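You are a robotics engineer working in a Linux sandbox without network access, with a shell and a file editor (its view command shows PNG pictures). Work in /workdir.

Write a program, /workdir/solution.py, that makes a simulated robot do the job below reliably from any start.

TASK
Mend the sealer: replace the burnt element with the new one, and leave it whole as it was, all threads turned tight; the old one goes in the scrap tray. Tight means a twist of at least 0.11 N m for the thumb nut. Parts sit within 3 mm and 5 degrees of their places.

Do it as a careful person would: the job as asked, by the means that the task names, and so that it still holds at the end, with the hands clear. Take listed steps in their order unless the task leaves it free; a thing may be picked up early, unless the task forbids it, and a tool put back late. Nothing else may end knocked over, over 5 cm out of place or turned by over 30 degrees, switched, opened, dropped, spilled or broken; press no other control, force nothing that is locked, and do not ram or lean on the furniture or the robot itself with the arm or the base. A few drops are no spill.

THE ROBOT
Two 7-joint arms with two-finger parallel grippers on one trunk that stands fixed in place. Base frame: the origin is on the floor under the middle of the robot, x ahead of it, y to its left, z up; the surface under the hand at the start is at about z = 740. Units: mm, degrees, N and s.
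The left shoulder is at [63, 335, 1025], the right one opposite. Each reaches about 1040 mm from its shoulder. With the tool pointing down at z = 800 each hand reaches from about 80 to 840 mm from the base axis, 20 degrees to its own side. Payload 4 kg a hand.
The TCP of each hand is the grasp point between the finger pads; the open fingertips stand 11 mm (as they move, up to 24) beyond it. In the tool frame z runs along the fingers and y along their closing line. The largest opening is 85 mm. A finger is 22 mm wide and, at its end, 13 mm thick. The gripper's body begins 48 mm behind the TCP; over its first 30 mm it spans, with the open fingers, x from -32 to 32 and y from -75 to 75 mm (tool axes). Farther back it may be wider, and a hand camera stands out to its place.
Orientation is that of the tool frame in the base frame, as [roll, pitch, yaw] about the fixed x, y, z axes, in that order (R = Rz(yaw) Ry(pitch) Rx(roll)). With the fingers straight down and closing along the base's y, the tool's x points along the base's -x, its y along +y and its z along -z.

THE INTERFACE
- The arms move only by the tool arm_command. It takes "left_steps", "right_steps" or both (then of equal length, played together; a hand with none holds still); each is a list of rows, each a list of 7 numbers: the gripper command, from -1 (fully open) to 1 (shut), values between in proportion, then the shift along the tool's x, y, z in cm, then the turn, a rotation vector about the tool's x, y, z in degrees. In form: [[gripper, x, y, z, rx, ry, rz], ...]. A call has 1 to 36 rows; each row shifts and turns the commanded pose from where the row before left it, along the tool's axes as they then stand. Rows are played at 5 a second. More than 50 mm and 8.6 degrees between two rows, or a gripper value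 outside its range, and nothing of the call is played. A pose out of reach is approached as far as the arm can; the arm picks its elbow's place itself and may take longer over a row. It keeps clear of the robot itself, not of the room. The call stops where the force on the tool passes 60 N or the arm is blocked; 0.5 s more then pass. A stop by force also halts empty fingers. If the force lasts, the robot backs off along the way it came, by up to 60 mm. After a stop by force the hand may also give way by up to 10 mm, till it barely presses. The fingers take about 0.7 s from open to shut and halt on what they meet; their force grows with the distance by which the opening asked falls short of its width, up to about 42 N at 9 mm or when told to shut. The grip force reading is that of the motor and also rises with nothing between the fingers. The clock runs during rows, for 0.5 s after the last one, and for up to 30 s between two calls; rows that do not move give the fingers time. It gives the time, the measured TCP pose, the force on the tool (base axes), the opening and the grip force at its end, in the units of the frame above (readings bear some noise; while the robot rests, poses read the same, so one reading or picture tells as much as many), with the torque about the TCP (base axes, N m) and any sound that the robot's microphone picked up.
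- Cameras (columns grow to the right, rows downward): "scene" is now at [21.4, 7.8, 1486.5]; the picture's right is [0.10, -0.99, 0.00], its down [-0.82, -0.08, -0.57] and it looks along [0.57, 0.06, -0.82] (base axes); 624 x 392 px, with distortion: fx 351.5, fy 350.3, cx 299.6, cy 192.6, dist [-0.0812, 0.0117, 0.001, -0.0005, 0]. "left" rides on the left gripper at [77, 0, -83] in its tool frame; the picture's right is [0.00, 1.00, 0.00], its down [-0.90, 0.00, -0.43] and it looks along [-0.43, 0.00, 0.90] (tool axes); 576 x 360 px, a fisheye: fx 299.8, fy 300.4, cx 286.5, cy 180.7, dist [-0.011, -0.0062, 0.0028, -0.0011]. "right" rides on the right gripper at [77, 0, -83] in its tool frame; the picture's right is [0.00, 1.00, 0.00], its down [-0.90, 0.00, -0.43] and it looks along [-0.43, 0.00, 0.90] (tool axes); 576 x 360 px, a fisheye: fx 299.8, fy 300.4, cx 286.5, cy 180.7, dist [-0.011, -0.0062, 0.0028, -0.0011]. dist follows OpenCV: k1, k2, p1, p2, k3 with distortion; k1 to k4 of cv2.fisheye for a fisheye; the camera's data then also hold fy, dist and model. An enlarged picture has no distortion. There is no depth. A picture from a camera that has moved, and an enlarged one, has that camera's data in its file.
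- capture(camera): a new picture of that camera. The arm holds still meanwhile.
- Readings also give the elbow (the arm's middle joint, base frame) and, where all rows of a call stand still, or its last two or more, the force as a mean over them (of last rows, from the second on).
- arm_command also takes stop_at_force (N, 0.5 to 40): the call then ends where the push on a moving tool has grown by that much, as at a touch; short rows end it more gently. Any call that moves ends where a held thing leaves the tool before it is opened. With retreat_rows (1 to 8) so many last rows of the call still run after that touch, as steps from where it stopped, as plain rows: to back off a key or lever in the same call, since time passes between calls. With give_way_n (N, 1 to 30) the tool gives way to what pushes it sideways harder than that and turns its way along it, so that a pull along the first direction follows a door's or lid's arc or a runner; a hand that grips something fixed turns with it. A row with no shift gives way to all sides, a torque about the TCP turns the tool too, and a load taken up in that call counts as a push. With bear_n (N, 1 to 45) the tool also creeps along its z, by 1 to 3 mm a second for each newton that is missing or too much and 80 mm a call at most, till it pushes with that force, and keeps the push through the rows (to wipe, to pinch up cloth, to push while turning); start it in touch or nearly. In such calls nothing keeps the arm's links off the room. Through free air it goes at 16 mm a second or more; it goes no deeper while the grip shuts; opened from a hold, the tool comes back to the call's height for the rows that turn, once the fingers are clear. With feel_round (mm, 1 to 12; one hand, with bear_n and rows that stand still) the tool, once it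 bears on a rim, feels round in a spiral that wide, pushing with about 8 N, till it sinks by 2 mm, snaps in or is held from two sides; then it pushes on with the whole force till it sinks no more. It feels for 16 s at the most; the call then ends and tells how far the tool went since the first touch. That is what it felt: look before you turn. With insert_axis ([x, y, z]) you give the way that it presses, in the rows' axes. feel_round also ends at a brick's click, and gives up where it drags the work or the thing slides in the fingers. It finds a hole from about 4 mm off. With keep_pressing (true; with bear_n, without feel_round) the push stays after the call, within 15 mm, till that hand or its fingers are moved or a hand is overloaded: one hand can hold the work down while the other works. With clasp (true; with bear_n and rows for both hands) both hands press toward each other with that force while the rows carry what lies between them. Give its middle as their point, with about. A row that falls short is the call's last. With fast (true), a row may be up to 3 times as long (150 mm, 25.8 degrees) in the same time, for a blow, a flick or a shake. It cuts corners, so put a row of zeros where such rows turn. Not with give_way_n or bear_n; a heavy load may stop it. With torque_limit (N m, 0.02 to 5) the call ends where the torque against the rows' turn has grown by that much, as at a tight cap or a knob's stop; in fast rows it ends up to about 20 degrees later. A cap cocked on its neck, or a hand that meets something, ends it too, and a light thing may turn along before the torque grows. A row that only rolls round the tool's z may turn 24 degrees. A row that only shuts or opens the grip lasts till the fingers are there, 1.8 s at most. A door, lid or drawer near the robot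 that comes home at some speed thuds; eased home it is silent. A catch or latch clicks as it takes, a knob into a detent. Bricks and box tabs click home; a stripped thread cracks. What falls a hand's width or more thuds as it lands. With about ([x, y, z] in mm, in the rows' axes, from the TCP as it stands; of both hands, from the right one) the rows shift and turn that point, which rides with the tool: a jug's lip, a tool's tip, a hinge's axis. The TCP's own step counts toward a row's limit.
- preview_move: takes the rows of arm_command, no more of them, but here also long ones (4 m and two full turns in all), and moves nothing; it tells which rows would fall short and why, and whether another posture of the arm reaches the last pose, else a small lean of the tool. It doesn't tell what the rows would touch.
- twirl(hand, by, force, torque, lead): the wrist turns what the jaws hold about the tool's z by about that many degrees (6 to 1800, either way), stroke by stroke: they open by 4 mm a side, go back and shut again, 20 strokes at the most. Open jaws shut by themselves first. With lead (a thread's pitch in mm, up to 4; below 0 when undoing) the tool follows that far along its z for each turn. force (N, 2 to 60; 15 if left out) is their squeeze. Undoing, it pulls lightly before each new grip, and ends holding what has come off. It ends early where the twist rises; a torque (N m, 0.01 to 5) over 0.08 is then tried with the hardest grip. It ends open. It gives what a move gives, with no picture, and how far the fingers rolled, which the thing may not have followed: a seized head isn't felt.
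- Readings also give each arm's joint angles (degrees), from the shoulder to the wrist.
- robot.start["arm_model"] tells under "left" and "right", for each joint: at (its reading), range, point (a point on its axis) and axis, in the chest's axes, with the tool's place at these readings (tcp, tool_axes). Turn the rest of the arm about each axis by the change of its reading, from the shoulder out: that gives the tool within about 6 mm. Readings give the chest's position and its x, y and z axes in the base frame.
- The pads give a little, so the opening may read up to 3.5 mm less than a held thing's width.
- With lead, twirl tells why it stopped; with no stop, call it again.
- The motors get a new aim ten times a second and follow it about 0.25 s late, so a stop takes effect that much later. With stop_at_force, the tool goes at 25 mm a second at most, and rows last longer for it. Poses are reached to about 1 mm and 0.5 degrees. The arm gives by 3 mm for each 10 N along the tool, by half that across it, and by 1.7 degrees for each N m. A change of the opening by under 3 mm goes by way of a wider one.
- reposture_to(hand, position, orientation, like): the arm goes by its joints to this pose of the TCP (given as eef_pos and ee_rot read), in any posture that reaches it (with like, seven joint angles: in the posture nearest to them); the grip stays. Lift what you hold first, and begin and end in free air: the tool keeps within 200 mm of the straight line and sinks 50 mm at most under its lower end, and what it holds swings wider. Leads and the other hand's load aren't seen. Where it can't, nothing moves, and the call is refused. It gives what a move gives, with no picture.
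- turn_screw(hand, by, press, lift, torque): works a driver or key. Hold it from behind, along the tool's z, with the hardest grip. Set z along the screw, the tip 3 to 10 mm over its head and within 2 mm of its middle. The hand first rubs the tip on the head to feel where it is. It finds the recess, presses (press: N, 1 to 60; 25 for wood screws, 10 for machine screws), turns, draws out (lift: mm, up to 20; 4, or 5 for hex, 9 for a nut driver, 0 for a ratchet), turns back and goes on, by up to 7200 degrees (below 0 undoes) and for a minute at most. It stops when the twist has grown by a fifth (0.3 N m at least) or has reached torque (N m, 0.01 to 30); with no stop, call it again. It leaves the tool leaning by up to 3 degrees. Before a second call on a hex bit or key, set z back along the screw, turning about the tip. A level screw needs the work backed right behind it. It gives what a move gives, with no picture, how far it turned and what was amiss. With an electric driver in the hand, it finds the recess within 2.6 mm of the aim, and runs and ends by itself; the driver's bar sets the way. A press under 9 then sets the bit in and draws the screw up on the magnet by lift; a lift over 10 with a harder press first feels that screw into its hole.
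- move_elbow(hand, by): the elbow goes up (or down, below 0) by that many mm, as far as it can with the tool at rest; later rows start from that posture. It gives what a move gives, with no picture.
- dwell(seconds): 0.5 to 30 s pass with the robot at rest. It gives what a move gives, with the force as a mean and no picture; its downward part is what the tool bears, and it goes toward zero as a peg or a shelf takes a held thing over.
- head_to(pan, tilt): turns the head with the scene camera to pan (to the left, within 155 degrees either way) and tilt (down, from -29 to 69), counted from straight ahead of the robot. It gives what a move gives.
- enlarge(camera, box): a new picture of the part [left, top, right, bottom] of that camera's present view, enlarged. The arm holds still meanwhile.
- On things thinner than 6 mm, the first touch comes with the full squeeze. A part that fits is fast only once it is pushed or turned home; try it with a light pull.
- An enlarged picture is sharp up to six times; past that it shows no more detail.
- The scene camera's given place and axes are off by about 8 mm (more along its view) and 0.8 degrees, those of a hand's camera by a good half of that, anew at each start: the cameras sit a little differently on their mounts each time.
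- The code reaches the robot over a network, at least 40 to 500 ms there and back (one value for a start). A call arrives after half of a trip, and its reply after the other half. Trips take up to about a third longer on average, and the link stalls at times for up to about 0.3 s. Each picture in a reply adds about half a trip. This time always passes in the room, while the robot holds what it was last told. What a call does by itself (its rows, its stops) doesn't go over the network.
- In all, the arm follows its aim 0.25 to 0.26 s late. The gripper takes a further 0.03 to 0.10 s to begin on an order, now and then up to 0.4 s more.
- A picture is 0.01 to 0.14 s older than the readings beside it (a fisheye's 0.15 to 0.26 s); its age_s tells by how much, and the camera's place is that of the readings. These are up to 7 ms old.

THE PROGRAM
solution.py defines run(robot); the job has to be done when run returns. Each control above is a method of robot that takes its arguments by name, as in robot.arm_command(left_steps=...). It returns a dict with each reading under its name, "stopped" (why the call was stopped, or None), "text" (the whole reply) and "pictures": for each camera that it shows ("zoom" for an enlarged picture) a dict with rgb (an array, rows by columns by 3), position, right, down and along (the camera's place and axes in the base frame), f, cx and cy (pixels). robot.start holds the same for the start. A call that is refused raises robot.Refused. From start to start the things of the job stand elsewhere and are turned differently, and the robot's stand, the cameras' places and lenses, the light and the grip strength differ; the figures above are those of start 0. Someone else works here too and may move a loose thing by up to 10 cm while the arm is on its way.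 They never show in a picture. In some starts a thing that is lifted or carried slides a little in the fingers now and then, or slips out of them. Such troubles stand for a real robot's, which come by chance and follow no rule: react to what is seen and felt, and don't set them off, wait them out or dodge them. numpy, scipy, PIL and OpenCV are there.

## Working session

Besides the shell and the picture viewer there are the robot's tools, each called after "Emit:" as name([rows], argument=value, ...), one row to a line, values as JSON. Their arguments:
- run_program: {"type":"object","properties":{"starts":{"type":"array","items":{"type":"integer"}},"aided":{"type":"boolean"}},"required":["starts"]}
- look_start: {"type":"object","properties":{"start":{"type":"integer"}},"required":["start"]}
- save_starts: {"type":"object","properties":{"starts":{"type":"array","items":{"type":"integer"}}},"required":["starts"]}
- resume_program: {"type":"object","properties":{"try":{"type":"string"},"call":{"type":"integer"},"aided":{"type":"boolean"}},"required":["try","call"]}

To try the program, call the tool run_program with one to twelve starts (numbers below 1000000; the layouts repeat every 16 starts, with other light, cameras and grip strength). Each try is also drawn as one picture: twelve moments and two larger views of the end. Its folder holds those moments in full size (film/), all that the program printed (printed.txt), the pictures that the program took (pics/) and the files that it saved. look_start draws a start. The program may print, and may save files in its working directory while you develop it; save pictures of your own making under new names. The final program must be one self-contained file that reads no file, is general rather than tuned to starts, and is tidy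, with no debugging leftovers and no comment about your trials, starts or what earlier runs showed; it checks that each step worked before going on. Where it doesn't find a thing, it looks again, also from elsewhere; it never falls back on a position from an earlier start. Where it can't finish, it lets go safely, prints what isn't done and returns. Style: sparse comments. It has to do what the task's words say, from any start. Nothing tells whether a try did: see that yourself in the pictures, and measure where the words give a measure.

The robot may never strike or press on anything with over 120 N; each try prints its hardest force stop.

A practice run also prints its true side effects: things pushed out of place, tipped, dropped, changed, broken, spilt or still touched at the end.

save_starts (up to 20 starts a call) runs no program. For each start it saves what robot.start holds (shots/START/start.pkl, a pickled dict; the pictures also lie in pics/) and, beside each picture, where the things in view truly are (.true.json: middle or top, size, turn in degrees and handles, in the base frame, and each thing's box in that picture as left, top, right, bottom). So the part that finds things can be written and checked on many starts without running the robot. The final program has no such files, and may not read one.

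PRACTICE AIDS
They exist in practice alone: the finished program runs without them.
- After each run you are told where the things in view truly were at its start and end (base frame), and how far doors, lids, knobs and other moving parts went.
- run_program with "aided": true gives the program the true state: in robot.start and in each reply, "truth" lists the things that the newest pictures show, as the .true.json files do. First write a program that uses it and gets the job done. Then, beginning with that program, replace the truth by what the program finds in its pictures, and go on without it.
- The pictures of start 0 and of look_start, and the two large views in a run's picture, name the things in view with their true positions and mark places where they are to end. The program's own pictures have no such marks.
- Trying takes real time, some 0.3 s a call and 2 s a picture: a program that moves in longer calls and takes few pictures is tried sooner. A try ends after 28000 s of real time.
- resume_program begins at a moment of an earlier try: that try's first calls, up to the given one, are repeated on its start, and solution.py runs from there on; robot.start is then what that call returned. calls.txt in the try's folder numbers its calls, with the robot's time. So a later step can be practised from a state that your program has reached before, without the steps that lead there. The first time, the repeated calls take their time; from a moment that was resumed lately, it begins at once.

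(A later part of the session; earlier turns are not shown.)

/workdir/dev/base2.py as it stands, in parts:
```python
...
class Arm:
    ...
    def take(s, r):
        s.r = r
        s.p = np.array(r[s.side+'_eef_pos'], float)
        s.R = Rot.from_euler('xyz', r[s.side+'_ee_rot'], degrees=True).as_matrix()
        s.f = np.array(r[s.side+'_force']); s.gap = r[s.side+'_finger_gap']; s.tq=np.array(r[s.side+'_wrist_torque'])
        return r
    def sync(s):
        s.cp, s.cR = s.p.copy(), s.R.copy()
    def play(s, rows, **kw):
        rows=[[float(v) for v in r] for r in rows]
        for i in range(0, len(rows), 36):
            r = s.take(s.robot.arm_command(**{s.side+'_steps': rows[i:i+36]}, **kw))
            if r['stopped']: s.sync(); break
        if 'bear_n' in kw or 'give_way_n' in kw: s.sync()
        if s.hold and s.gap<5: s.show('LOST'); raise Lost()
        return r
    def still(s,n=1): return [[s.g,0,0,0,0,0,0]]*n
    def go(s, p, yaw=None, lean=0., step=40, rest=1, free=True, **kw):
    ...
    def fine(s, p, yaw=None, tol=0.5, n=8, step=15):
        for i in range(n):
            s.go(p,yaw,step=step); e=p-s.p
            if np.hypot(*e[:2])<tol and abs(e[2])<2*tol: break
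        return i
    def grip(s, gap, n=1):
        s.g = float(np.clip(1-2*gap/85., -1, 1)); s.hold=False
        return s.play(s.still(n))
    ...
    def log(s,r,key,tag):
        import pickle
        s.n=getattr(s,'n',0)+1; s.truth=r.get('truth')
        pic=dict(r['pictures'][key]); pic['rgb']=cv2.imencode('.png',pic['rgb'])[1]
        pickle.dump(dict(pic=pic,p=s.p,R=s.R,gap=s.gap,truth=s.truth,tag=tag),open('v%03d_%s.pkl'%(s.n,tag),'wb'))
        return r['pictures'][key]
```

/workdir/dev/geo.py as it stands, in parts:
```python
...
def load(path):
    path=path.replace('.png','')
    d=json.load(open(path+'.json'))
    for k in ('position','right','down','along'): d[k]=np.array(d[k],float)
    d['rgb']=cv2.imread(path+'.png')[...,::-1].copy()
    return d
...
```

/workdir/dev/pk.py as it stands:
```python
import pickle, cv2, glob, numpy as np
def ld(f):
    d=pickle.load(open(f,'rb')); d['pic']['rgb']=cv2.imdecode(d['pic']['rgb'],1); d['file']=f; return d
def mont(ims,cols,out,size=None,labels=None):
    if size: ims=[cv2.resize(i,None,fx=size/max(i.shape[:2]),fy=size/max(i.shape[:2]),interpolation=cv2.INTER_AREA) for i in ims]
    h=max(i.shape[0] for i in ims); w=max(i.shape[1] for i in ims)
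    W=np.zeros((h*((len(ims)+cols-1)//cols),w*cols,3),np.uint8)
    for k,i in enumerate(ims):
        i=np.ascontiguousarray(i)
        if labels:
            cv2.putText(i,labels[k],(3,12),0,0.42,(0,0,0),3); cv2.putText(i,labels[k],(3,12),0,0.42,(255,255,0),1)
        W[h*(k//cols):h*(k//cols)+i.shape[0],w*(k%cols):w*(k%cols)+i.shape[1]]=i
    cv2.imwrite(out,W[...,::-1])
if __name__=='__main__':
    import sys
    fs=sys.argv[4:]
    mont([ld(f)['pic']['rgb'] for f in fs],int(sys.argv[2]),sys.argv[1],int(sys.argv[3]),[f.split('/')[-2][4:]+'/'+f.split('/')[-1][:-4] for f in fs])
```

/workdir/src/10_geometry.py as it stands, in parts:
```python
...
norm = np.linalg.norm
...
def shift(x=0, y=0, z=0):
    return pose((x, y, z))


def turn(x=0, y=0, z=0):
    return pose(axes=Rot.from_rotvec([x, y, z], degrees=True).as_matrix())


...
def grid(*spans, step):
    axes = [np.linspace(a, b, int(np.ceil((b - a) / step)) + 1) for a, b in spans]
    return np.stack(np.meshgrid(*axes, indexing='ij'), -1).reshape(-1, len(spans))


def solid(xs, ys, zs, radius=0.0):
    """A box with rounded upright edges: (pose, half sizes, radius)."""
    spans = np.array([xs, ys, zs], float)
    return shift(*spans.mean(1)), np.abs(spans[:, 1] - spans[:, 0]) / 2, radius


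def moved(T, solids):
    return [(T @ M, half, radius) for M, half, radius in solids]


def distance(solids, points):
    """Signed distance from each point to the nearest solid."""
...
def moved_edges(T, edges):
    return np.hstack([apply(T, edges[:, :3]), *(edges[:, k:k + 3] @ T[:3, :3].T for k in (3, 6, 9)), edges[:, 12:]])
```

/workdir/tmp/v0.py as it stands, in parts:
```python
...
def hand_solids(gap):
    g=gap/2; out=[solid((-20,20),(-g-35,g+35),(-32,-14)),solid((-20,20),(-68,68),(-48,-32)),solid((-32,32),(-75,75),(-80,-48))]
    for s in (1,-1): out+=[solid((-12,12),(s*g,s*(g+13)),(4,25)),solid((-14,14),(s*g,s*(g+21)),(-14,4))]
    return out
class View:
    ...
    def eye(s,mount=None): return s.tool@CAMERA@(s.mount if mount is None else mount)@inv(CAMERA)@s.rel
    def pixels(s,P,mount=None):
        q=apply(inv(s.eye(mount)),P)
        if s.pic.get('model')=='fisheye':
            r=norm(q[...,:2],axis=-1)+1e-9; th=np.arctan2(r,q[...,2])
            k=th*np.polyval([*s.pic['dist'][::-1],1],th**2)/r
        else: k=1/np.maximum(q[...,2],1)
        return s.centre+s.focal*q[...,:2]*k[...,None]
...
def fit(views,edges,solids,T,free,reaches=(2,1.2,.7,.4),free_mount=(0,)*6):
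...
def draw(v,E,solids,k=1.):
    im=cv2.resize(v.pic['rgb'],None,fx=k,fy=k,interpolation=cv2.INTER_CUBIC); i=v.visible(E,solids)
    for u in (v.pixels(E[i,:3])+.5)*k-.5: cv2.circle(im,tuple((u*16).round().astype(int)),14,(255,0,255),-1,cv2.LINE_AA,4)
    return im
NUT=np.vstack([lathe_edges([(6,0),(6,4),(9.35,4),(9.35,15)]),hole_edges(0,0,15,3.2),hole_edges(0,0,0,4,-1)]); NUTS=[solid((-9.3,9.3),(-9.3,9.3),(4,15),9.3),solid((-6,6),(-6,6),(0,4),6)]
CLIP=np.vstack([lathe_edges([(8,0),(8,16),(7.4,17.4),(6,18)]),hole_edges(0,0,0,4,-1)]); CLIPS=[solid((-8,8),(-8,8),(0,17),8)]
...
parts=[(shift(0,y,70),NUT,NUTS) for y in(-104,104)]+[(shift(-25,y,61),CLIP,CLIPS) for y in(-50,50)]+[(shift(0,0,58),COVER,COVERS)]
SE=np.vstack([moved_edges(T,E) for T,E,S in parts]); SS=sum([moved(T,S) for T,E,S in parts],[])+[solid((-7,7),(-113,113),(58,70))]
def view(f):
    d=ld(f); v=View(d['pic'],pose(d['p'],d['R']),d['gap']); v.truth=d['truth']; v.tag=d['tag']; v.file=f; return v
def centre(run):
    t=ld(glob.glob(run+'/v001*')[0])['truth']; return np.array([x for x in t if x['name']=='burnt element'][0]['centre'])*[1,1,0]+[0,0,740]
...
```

View /workdir/tmp/a.png

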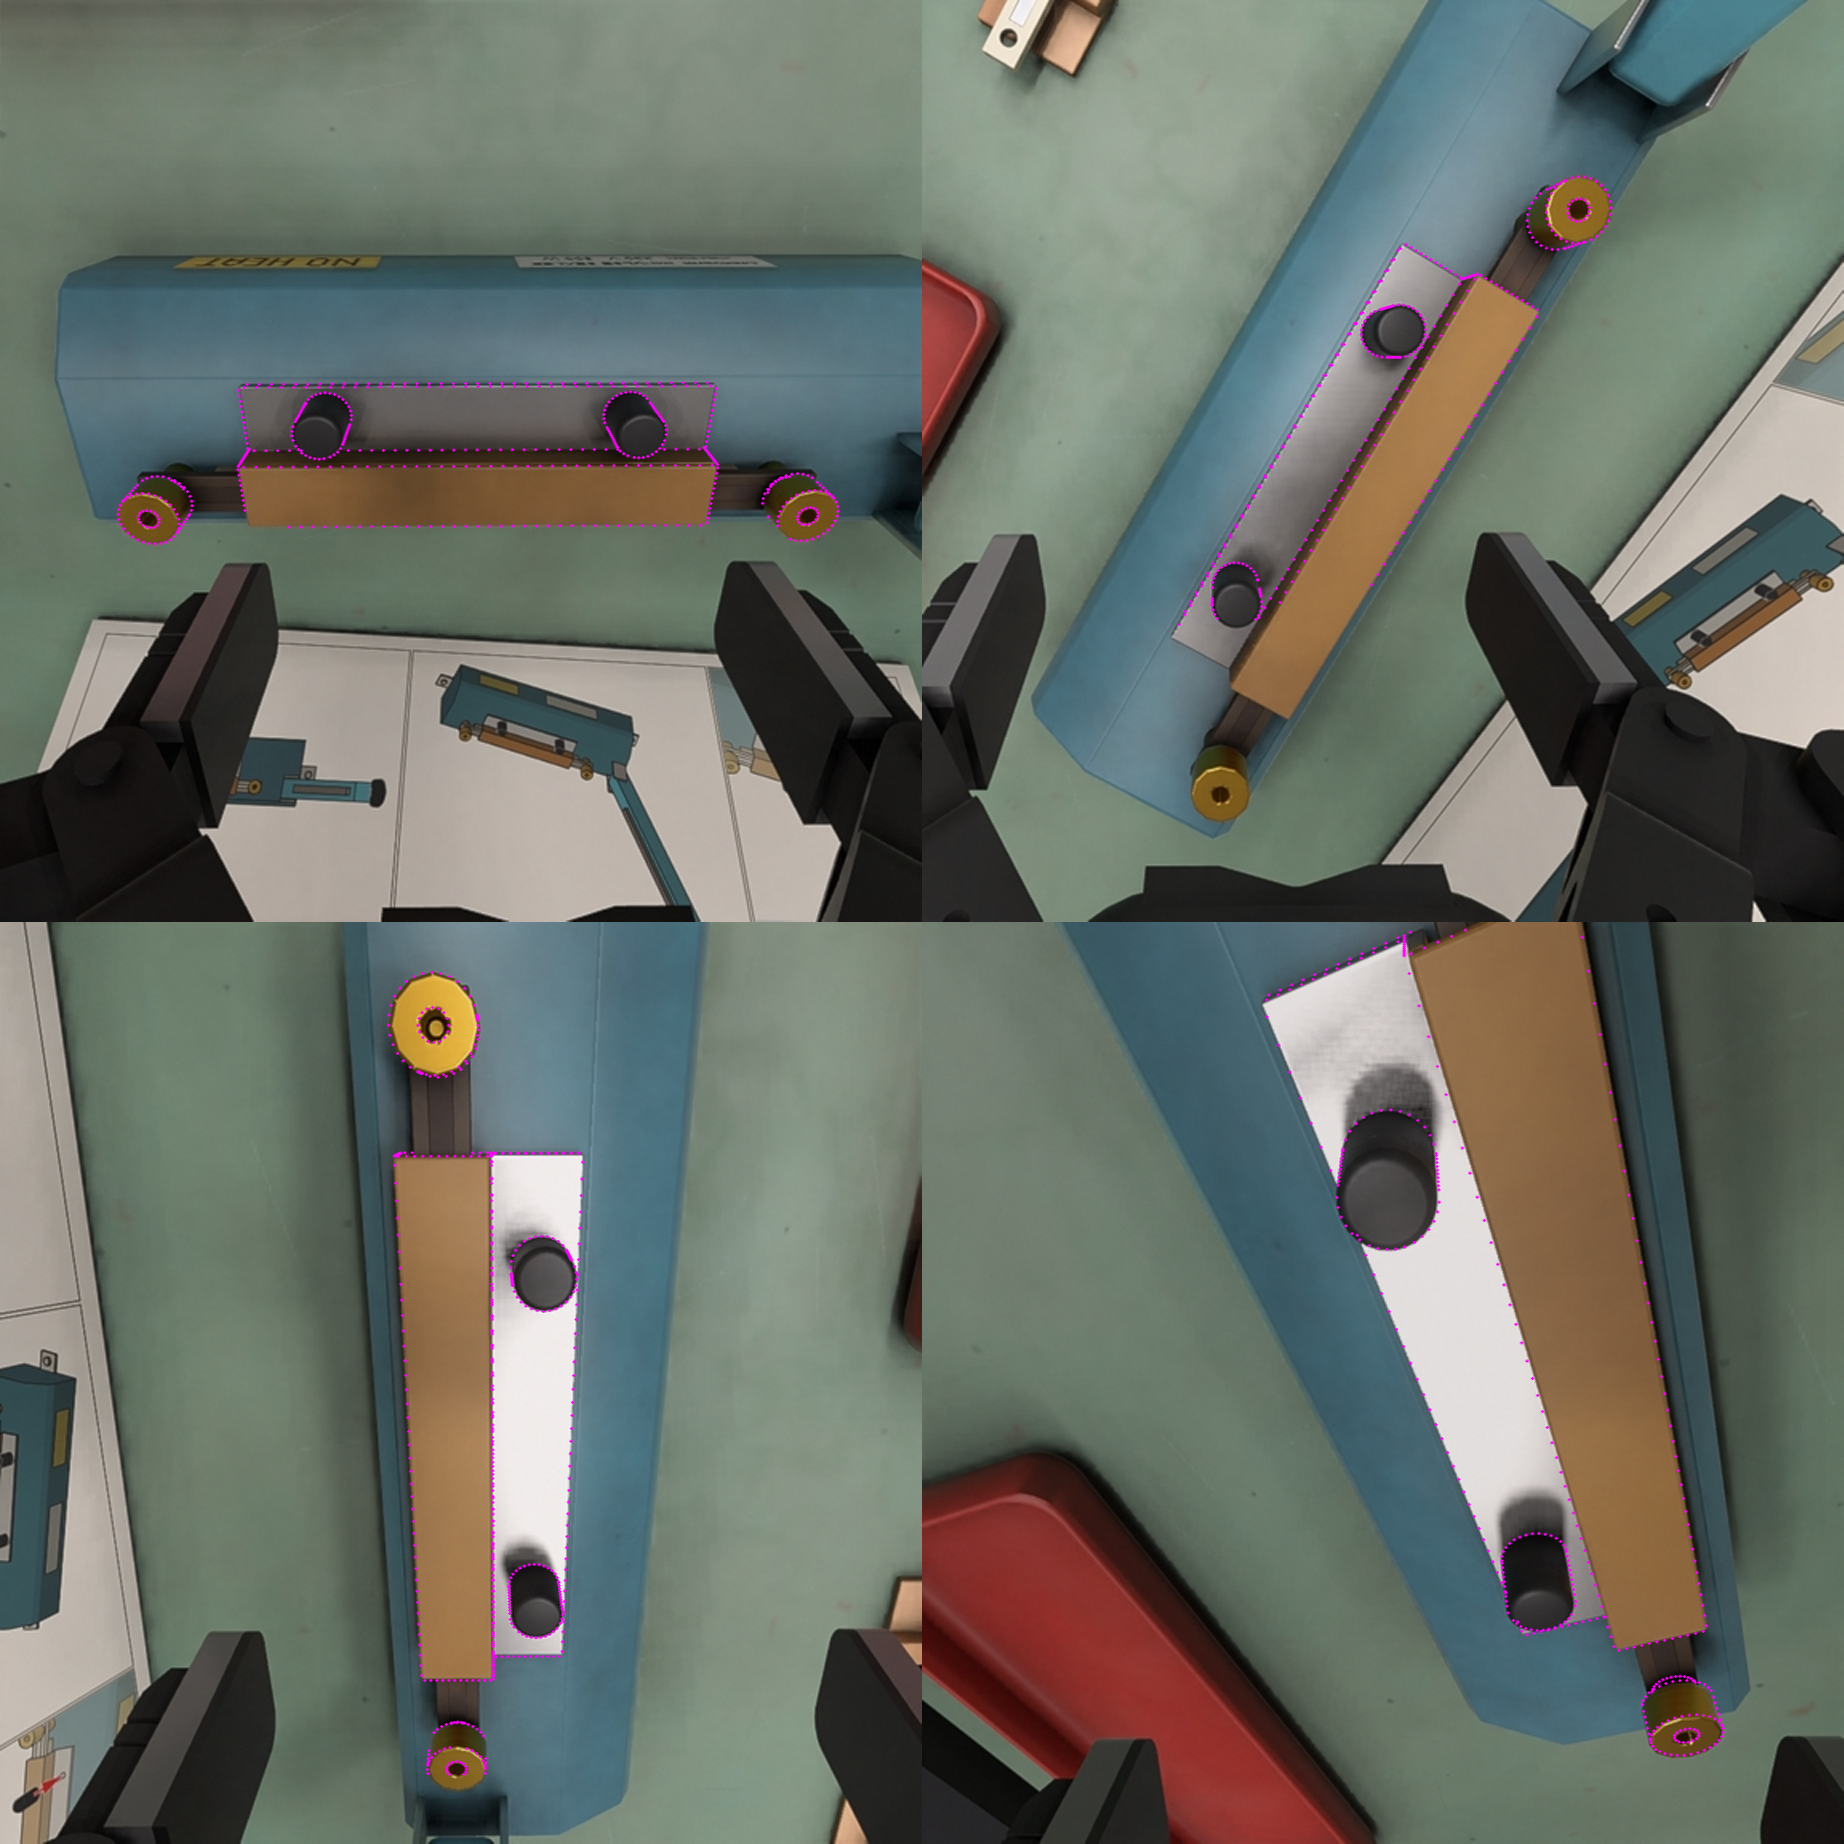

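```bash
cd /workdir; cat > tmp/v1.py <<'E'
__name__='x'; exec(open('/workdir/tmp/v0.py').read())
import pickle; np.set_printoptions(precision=2,suppress=True,linewidth=200)
M=pickle.load(open('/workdir/tmp/mounts.pkl','rb'))
for run in sorted(M):
    vs=[view(f) for f in sorted(glob.glob(run+'/*cal?.pkl'))]; C=centre(run)
    for v in vs: v.mount=M[run]
    T,q,x,obs=fit(vs,SE,SS,shift(*C),(20,20,10,0,0,5),(2,1.2,.7,.4))
    print(run[-7:],end=' ')
    for v in vs:
        _,q,x,_=fit([v],SE,SS,T,(3,3,3,0,0,1)); print(x[[0,1,2,5]],round(q,2),end='|')
    print()
    for f in sorted(glob.glob(run+'/*grip_nut*')+glob.glob(run+'/*nut_on*')+glob.glob(run+'/*clip_on*')+glob.glob(run+'/*grip_clip*'))[:8]:
        v=view(f); v.mount=M[run]; nut='nut' in f; E,S=(NUT,NUTS) if nut else (CLIP,CLIPS)
        if 'grip' in f:
            T0=v.tool@turn(0,180,0)@shift(0,0,-26.5 if nut else -27.5); Tx,q,x,_=fit([v],E,S,T0,(3,3,3 if nut else 0,0,0,0)); print('  ',v.tag[:6],x[:3],round(q,2),end='')
        else:
            T0=min([T@p[0] for p in parts[:4] if (p[1] is NUT)==nut],key=lambda A:norm(A[:2,3]-v.tool[:2,3])); Tx,q,x,_=fit([v],E,S,T0,(3,3,0,0,0,0)); print('  ',v.tag[:6],x[:2],round(q,2),end='')
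    print()
E
python tmp/v1.py
```

```text
_start0 [-0.13  0.09 -0.07 -0.02] 0.69|[-0.    0.07  0.   -0.03] 0.73|[-0.04 -0.09  0.14 -0.01] 0.63|[ 0.1  -0.04 -0.24  0.03] 0.72|[ 0.37 -0.05  0.42 -0.21] 0.66|
   clip_o [ 0.15 -0.02] 0.57   grip_c [ 1.16 -0.36  0.  ] 0.48   clip_o [-0.13 -0.37] 0.55   grip_c [-0.31  0.38  0.  ] 0.36   nut_on [-0.96  0.11] 0.48   grip_n [-0.17 -0.15 -1.34] 0.4   nut_on [-0.1   0.21] 0.49   grip_n [ 1.56 -0.42 -0.98] 0.39
_start1 [ 0.1  -0.01 -0.14 -0.05] 0.71|[-0.02  0.    0.04  0.02] 0.72|[0.01 0.33 0.09 0.06] 0.64|[-0.04 -0.07 -0.11 -0.03] 0.72|[ 0.29  0.46  0.36 -0.18] 0.66|
   clip_o [-0.41  0.14] 0.5   grip_c [0.3  0.05 0.  ] 0.49   clip_o [-0.04 -0.13] 0.56   grip_c [1.17 0.15 0.  ] 0.59   nut_on [-0.55 -0.35] 0.5   grip_n [ 1.88 -0.47 -2.09] 0.46   nut_on [0.32 0.03] 0.5   grip_n [ 0.33 -0.06  0.05] 0.51
start12 [-0.09  0.05  0.19 -0.  ] 0.76|[ 0.03 -0.02 -0.13 -0.01] 0.74|[-0.01 -0.09 -0.01  0.  ] 0.7|[ 0.01 -0.04  0.21  0.01] 0.73|[-0.05  0.04 -0.13  0.01] 0.65|

start14 [ 0.23 -0.01 -0.03 -0.07] 0.75|[-0.56  0.25 -0.12 -0.03] 0.74|[ 0.    0.41 -0.16  0.03] 0.7|[-0.09 -0.23 -0.64  0.01] 0.71|[-0.01 -0.07 -0.51 -0.06] 0.62|

_start3 [-0.17 -0.35 -0.38 -0.08] 0.71|[-0.12 -0.09  0.69  0.02] 0.74|[0.02 0.05 0.14 0.02] 0.7|[0.02 0.27 0.44 0.05] 0.71|[ 0.11 -0.11  0.43 -0.07] 0.61|

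_start4 [-0.22 -0.1   0.01  0.01] 0.73|[ 0.2  -0.82 -0.29  0.09] 0.74|[ 0.12  0.16 -0.05  0.03] 0.67|[-0.03  0.84 -0.04 -0.02] 0.7|[-0.36 -0.37  0.38 -0.05] 0.63|
   clip_o [ 0.07 -0.5 ] 0.47   grip_c [-0.36  0.05  0.  ] 0.37   clip_o [ 0.11 -0.35] 0.47   grip_c [0.04 0.72 0.  ] 0.74   nut_on [0.34 0.41] 0.5   grip_n [ 3.33 -0.07 -5.35] 0.29   nut_on [-0.62  1.79] 0.52   grip_n [ 2.93 -0.53 -5.02] 0.21
_start6 [-0.17  0.12 -0.08 -0.04] 0.69|[-0.03  0.04  0.16 -0.02] 0.75|[-0.01 -0.18  0.07  0.05] 0.67|[ 0.11  0.06 -0.02 -0.05] 0.67|[ 0.11 -0.71 -0.12 -0.18] 0.59|
   clip_o [-0.23  0.23] 0.48   grip_c [ 0.14 -0.22  0.  ] 0.38   clip_o [ 0.27 -0.3 ] 0.46   grip_c [0.22 0.34 0.  ] 0.42
_start9 [-0.06  0.02 -0.13 -0.01] 0.72|[ 0.01 -0.05  0.11  0.02] 0.7|[-0.01 -0.02 -0.31 -0.01] 0.7|[-0.01  0.39 -0.54  0.  ] 0.73|[ 0.11 -0.06  0.35 -0.22] 0.7|
   clip_o [0.01 0.21] 0.49   grip_c [ 0.49 -0.22  0.  ] 0.46   clip_o [-0.05  0.32] 0.48   grip_c [-0.03  0.11  0.  ] 0.27   nut_on [-0.22  0.41] 0.51   grip_n [ 1.71  0.51 -2.06] 0.36   nut_on [-0.32  0.38] 0.53   grip_n [ 0.48  0.69 -0.16] 0.36
```

```bash
cd /workdir; cat > tmp/v2.py <<'E'
__name__='x'; exec(open('/workdir/tmp/v0.py').read())
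import pickle; np.set_printoptions(precision=2,suppress=True,linewidth=200)
M=pickle.load(open('/workdir/tmp/mounts.pkl','rb')); ims=[]
for run in ['/workdir/runs/008_start4','/workdir/runs/008_start9']:
    vs=[view(f) for f in sorted(glob.glob(run+'/*cal?.pkl'))]; C=centre(run)
    for v in vs: v.mount=M[run]
    T,q,x,obs=fit(vs,SE,SS,shift(*C),(20,20,10,0,0,5),(2,1.2,.7,.4))
    for f in [sorted(glob.glob(run+'/*'+t+'*'))[k] for t,k in (('nut_on',1),('grip_nut',0),('clip_on',0),('grip_clip',0))]:
        v=view(f); v.mount=M[run]; nut='nut' in f; E,S=(NUT,NUTS) if nut else (CLIP,CLIPS)
        if 'grip' in f:
            T0=v.tool@turn(0,180,0)@shift(0,0,-26.5 if nut else -27.5); Tx,q,x,_=fit([v],E,S,T0,(3,3,3 if nut else 0,0,0,0))
        else:
            T0=min([T@p[0] for p in parts[:4] if (p[1] is NUT)==nut],key=lambda A:norm(A[:2,3]-v.tool[:2,3])); Tx,q,x,_=fit([v],E,S,T0,(3,3,0,0,0,0))
        ims.append(draw(v,moved_edges(Tx,E),moved(Tx,S),.8))
mont(ims,4,'tmp/a.png')
E
python tmp/v2.py
```

```text
(no output)
```

View /workdir/tmp/a.png

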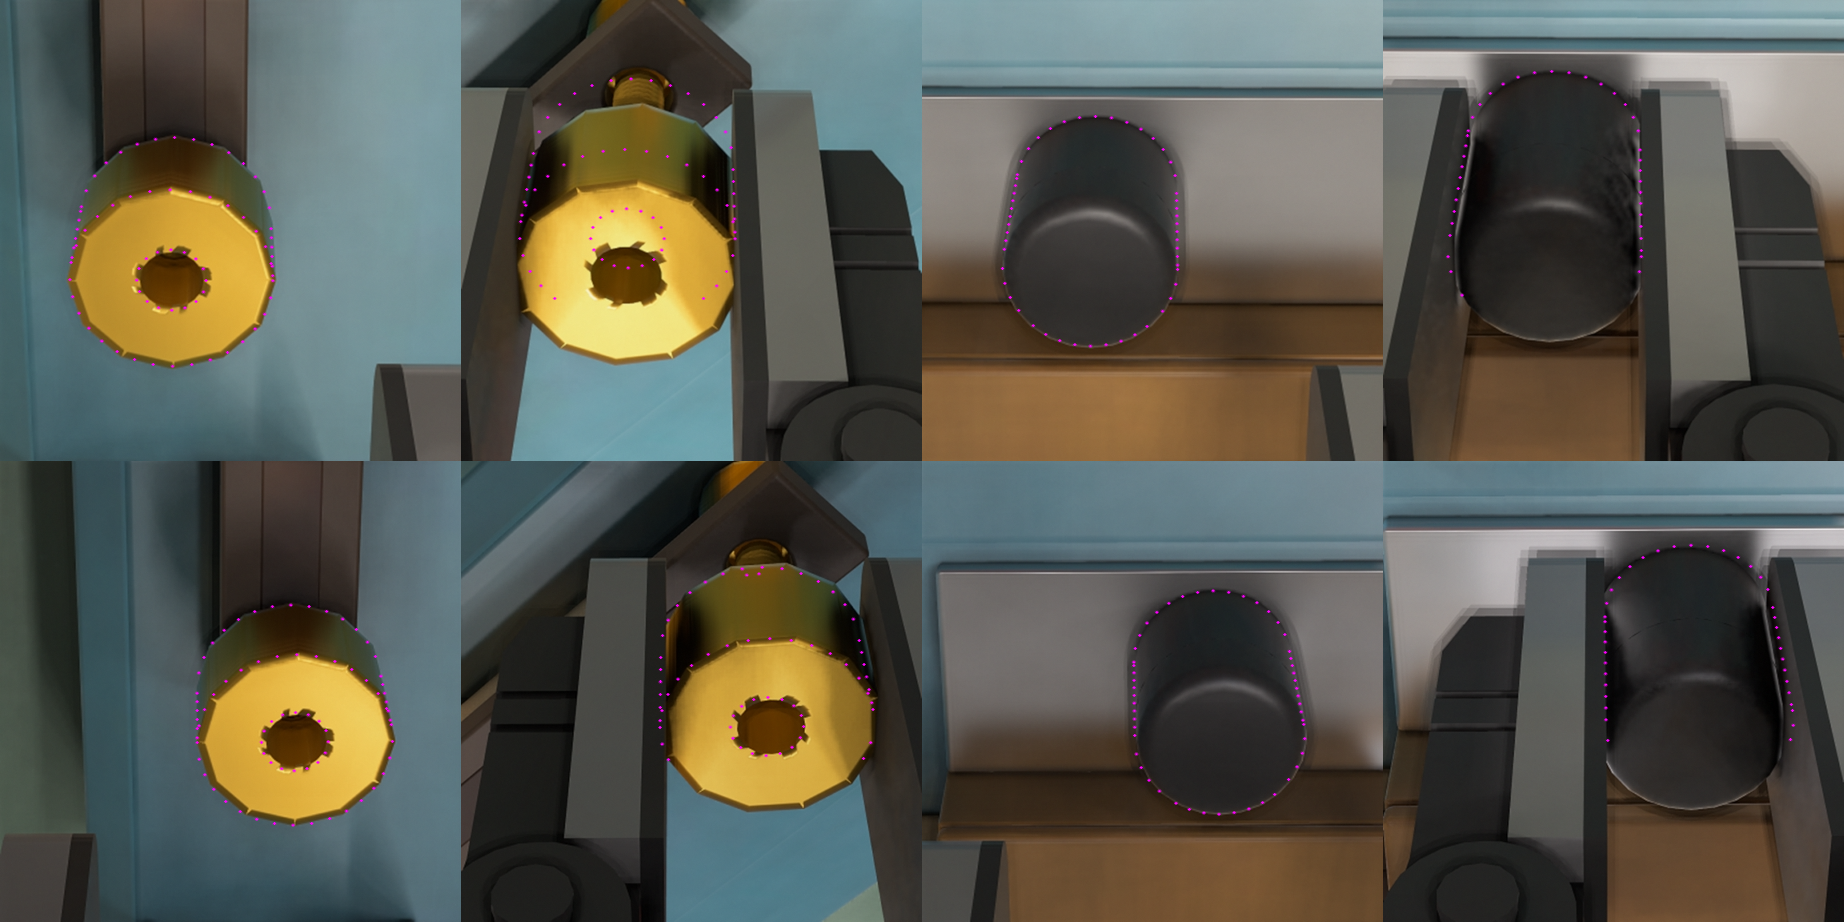

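```bash
cd /workdir; cat > tmp/v3.py <<'E'
__name__='x'; exec(open('/workdir/tmp/v0.py').read())
import pickle; np.set_printoptions(precision=2,suppress=True,linewidth=200)
M=pickle.load(open('/workdir/tmp/mounts.pkl','rb'))
def feat(v):
    f=np.log(cv2.GaussianBlur(v.pic['rgb'].astype(np.float32),(0,0),1)+8)
    return np.dstack([f[...,0]-f[...,1],f[...,2]-f[...,1],f.max(2)])
def pts(xs,ys,z): g=grid(xs,ys,step=2); return np.c_[g,np.full(len(g),z)]
ring=lambda x,y,z,r:np.array([[x+r*np.cos(a),y+r*np.sin(a),z] for a in np.arange(30)*.21])
R={'hood':pts((-9,8),(-70,70),73),'nut':np.vstack([ring(0,y,85,6.5) for y in(-104,104)]),'clip':np.vstack([ring(-25,y,79,r) for y in(-50,50) for r in(2,5)]),
'teal':np.vstack([pts((-55,-45),(-130,130),50),pts((-35,-20),(90,120),58),pts((-35,-20),(-120,-90),58)]),'table':np.vstack([pts((-140,-90),(-150,150),0),pts((-100,20),(-300,-200),0)]),'tray':pts((-230,-170),(-260,-30),5),
'old':np.vstack([pts((-5,5),(82,88),70),pts((-5,5),(-88,-82),70)]),'plate':pts((-32,-16),(-35,35),61),'cream':np.vstack([pts((-204.5,-204.5),(90,280),18),pts((-193.5,-193.5),(90,280),18)]),'strip':pts((-200,-198),(100,270),18),'wood':np.vstack([pts((-217,-211),(100,270),6),pts((-187,-181),(100,270),6)])}
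D={k:[] for k in R}
for run in sorted(M):
    C=centre(run); ref=None
    for f in sorted(glob.glob(run+'/v001*')+glob.glob(run+'/*cal?.pkl')+glob.glob(run+'/*new[01].pkl')+glob.glob(run+'/*over3.pkl')):
        v=view(f); v.mount=M[run]; F=feat(v)
        def get(k):
            P=R[k]+C; uv=v.pixels(P); ok=((uv>2)&(uv<v.size-3)).all(1)
            to=v.eye()[:3,3]-P; ray=P[:,None]+to[:,None]*np.linspace(.05,1,50)[:,None]
            ok&=distance(moved(v.tool,hand_solids(v.gap))+moved(shift(*C),[solid((-62,16),(-140,140),(0,40))]),ray).min(1)>4
            u=uv[ok].round().astype(int); return F[u[:,1],u[:,0]]
        if ref is None: ref=np.median(get('table'),0); print(run[-7:],'table',ref)
        for k in R:
            if ('new' in v.tag)!=(k in('cream','strip','wood')) and k!='table': continue
            if 'over3' in v.tag and k not in('tray','table'): continue
            g=get(k)
            if len(g): D[k].append(g[np.random.randint(len(g),size=60)]-ref)
im=np.full((700,1400,3),255,np.uint8); cols=dict(hood=(255,120,0),nut=(200,200,0),clip=(0,0,0),teal=(0,150,200),table=(0,180,0),tray=(255,0,0),old=(110,50,20),plate=(150,150,150),cream=(255,0,255),strip=(120,0,200),wood=(255,170,170))
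for k in D:
    d=np.vstack(D[k]); print(k,np.percentile(d,[3,50,97],axis=0).T.round(2).tolist())
    for a,b,l in d:
        cv2.circle(im,(int(250+a*250),int(200-b*250)),1,cols[k],-1); cv2.circle(im,(int(950+a*250),int(250-l*200)),1,cols[k],-1)
cv2.imwrite('tmp/a.png',im[...,::-1])
E
python tmp/v3.py
```

```text
_start0 table [-0.11 -0.12  5.28]
_start1 table [-0.14 -0.13  5.48]
start12 table [-0.09 -0.12  5.31]
start14 table [-0.1  -0.19  5.32]
_start3 table [-0.09 -0.15  5.34]
_start4 table [-0.1  -0.15  5.3 ]
_start6 table [-0.13 -0.13  5.12]
_start9 table [-0.1  -0.11  5.03]
hood [[0.33, 0.37, 0.41], [-0.37, -0.3, -0.19], [-0.3, -0.0, 0.22]]
nut [[0.13, 0.35, 0.4], [-0.93, -0.86, -0.28], [-0.36, -0.02, 0.3]]
clip [[0.12, 0.14, 0.2], [0.06, 0.12, 0.14], [-1.13, -0.79, -0.43]]
teal [[-0.28, -0.19, -0.04], [0.17, 0.2, 0.22], [-0.43, -0.18, 0.14]]
table [[-0.03, 0.0, 0.14], [-0.02, 0.01, 0.03], [-0.38, -0.08, 0.1]]
tray [[0.29, 0.89, 1.11], [-0.0, 0.06, 0.09], [-0.6, 0.03, 0.25]]
old [[0.21, 0.27, 0.35], [-0.13, 0.02, 0.07], [-1.02, -0.69, -0.43]]
plate [[0.09, 0.13, 0.18], [0.07, 0.11, 0.18], [-0.47, 0.08, 0.44]]
cream [[0.1, 0.14, 0.19], [0.01, 0.06, 0.13], [0.05, 0.22, 0.42]]
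strip [[0.1, 0.12, 0.14], [0.1, 0.13, 0.14], [0.09, 0.21, 0.51]]
wood [[0.26, 0.33, 0.41], [-0.16, -0.1, -0.06], [-0.3, 0.09, 0.27]]
```

View /workdir/tmp/a.png

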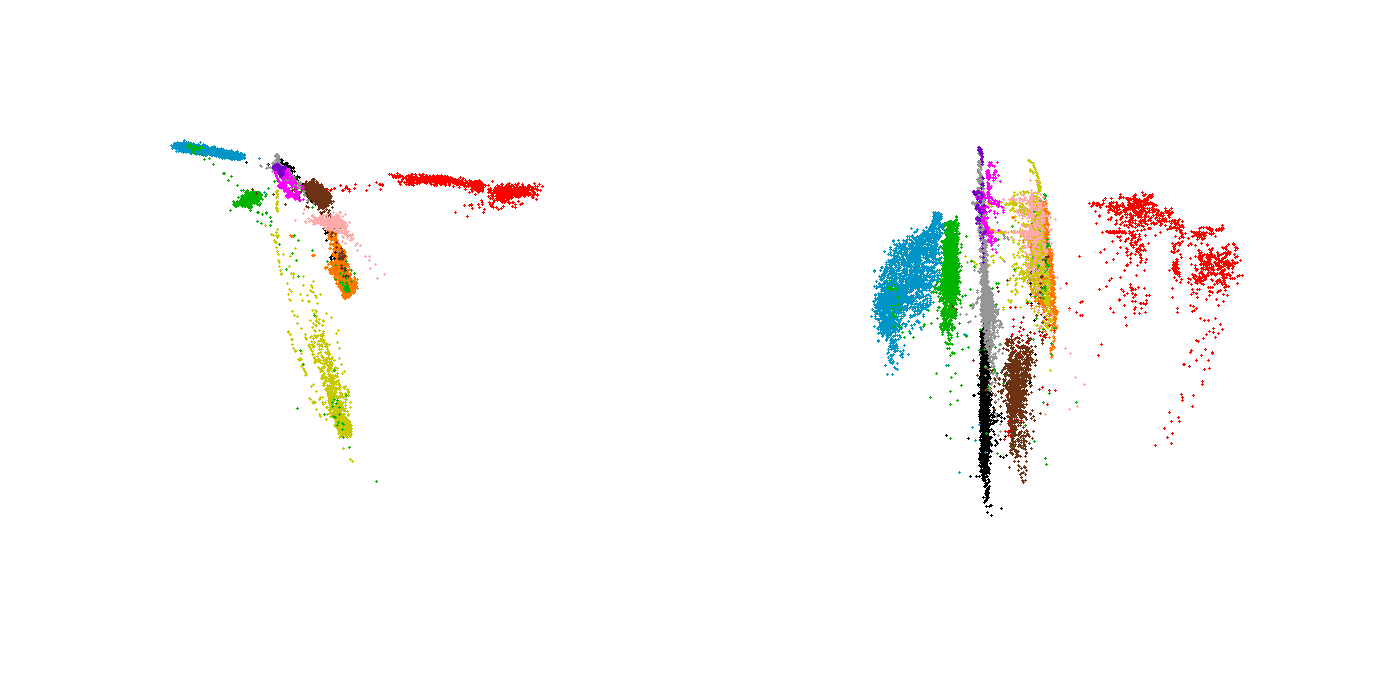

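```bash
cd /workdir; cp dev/base2.py solution.py; cat >> solution.py <<'E'

def run(robot):
    np.set_printoptions(precision=2,suppress=True,linewidth=200)
    L, R = Arm(robot,'left'), Arm(robot,'right'); log=open('log.txt','w'); P=lambda *a:print(*a,file=log,flush=True)
    C=np.array([t for t in robot.start['truth'] if t['name']=='burnt element'][0]['centre'])*[1,1,0]; V=lambda x,y,z: C+[x,y,z]
    L.go([150,560,1150],80)
    R.go([400,-100,1100],0)
    for rows in ([[-1,-10,0,0,0,0,0]],[[-1,-30,0,0,0,0,0],[-1,-60,0,0,0,0,0]],[[-1,0,0,0,0,0,90]],[[-1,0,0,0,0,0,-170],[-1,0,0,0,0,0,-100]],[[-1,35,0,10,0,0,0]]):
        r=robot.preview_move(right_steps=rows); P({k:v for k,v in r.items() if k!='pictures'})
    R.grip(32); R.go(V(-110,-110,900),-270); R.go(V(0,104,900),-270); P(R.p,R.r['t'])
    for i in range(5): r=R.take(robot.dwell(seconds=0.5)); P(R.p,R.r['right_ee_rot'],R.r['t'],R.tq,R.f)
    P(r['text']); R.go(V(0,-104,900),-270); P(R.p,R.r['t'])
    for i in range(3): r=R.take(robot.dwell(seconds=2)); P(R.p,R.r['right_ee_rot'],R.r['t'],R.tq,R.f)
    y=-104; R.go(V(0,y,850),step=15); R.fine(V(0,y,836.5),step=5)
    for s in range(7):
        R.grip(28); R.sync(); R.yaw=(R.r['right_ee_rot'][2]-180)%360-360; R.go(V(0,y,836.5),-243); R.fine(V(0,y,836.5)); R.grip(0,3); P('grip',R.tq,R.f,R.gap)
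        for i in range(9):
            r=R.play([[1,0,0,0,0,0,2]]*3+R.still(4)); P(s,i,R.r['right_ee_rot'][2],R.tq[2],R.f,R.gap,R.r['right_grip_force'],'heard' in r['text'] and r['text'].split('heard')[1][:22])
    R.grip(30); R.sync(); R.yaw=(R.r['right_ee_rot'][2]-180)%360-360; R.go(V(0,y,900))
E
```

```text
(no output)
```

Emit:
run_program(starts=[5,8], aided=true)

```text
start 5: the program ran to its end; ended at 237 s after 125 calls; force stops 0; side effects: none; picture: runs/010_start5/film.png
truly, at the start (base frame, mm): new element middle [435.0, 225.0, 756.0], turned -90.0 degrees; element cover middle [622.0, 40.0, 805.0], turned -90.0 degrees; thumb nut middle [634.0, 144.0, 818.0], turned -90.0 degrees; cover clip middle [609.0, 90.0, 810.0], turned -90.0 degrees; thumb nut middle [634.0, -64.0, 818.0], turned -90.0 degrees; cover clip middle [609.0, -10.0, 810.0], turned -90.0 degrees; burnt element middle [634.0, 40.0, 808.0], turned -90.0 degrees; scrap tray top [435.0, -105.0, 744.0], turned -90.0 degrees; scrap tray middle [435.0, -105.0, 752.0], turned -90.0 degrees; chopstick bundle middle [524.0, -358.0, 752.0], turned -89.0 degrees
truly, at the end (base frame, mm): new element middle [435.0, 225.0, 756.0], turned -90.0 degrees; element cover middle [622.0, 40.0, 805.0], turned -90.0 degrees; thumb nut middle [634.0, 144.0, 818.0], turned -90.0 degrees; cover clip middle [609.0, 90.0, 810.0], turned -90.0 degrees; thumb nut middle [634.0, -64.0, 818.0], turned -139.0 degrees; cover clip middle [609.0, -10.0, 810.0], turned -90.0 degrees; burnt element middle [634.0, 40.0, 808.0], turned -90.0 degrees; scrap tray top [435.0, -105.0, 744.0], turned -90.0 degrees; leaflet middle [800.0, 79.0, 873.0], turned -79.0 degrees; scrap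 tray middle [435.0, -105.0, 752.0], turned -90.0 degrees; chopstick bundle middle [524.0, -358.0, 752.0], turned -89.0 degrees; chopstick bundle middle [533.0, -414.0, 752.0], turned -91.0 degrees
REACH t 19.5 [616.2 114.9 901.8] [-179.9, 0.4, -90.0] F [0.2 0.8 0. ] Tz 0.01 gap 32.7 gf 0.0 j7 -128.0 ['right hand out of reach, approached as far as the arm can: r']

start 8: the program ran to its end; ended at 244 s after 141 calls; force stops 0; side effects: none; picture: runs/010_start8/film.png
truly, at the start (base frame, mm): new element middle [335.0, 125.0, 756.0], turned -90.0 degrees; element cover middle [522.0, -60.0, 805.0], turned -90.0 degrees; thumb nut middle [534.0, 44.0, 818.0], turned -90.0 degrees; cover clip middle [509.0, -10.0, 810.0], turned -90.0 degrees; thumb nut middle [534.0, -164.0, 818.0], turned -90.0 degrees; cover clip middle [509.0, -110.0, 810.0], turned -90.0 degrees; burnt element middle [534.0, -60.0, 808.0], turned -90.0 degrees; scrap tray top [335.0, -205.0, 744.0], turned -90.0 degrees; scrap tray middle [335.0, -205.0, 752.0], turned -90.0 degrees
truly, at the end (base frame, mm): new element middle [335.0, 125.0, 756.0], turned -90.0 degrees; element cover middle [522.0, -60.0, 805.0], turned -90.0 degrees; thumb nut middle [534.0, 44.0, 818.0], turned -90.0 degrees; cover clip middle [509.0, -10.0, 810.0], turned -90.0 degrees; thumb nut middle [534.0, -164.0, 818.0], turned -144.0 degrees; cover clip middle [509.0, -110.0, 810.0], turned -90.0 degrees; burnt element middle [534.0, -60.0, 808.0], turned -90.0 degrees; scrap tray top [335.0, -205.0, 744.0], turned -90.0 degrees; leaflet middle [688.0, -113.0, 873.0], turned -87.0 degrees; scrap tray middle [335.0, -205.0, 752.0], turned -90.0 degrees; chopstick bundle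 middle [424.0, -458.0, 752.0], turned -89.0 degrees; chopstick bundle middle [433.0, -514.0, 752.0], turned -91.0 degrees; chopstick bundle middle [424.0, -574.0, 752.0], turned -90.0 degrees
```

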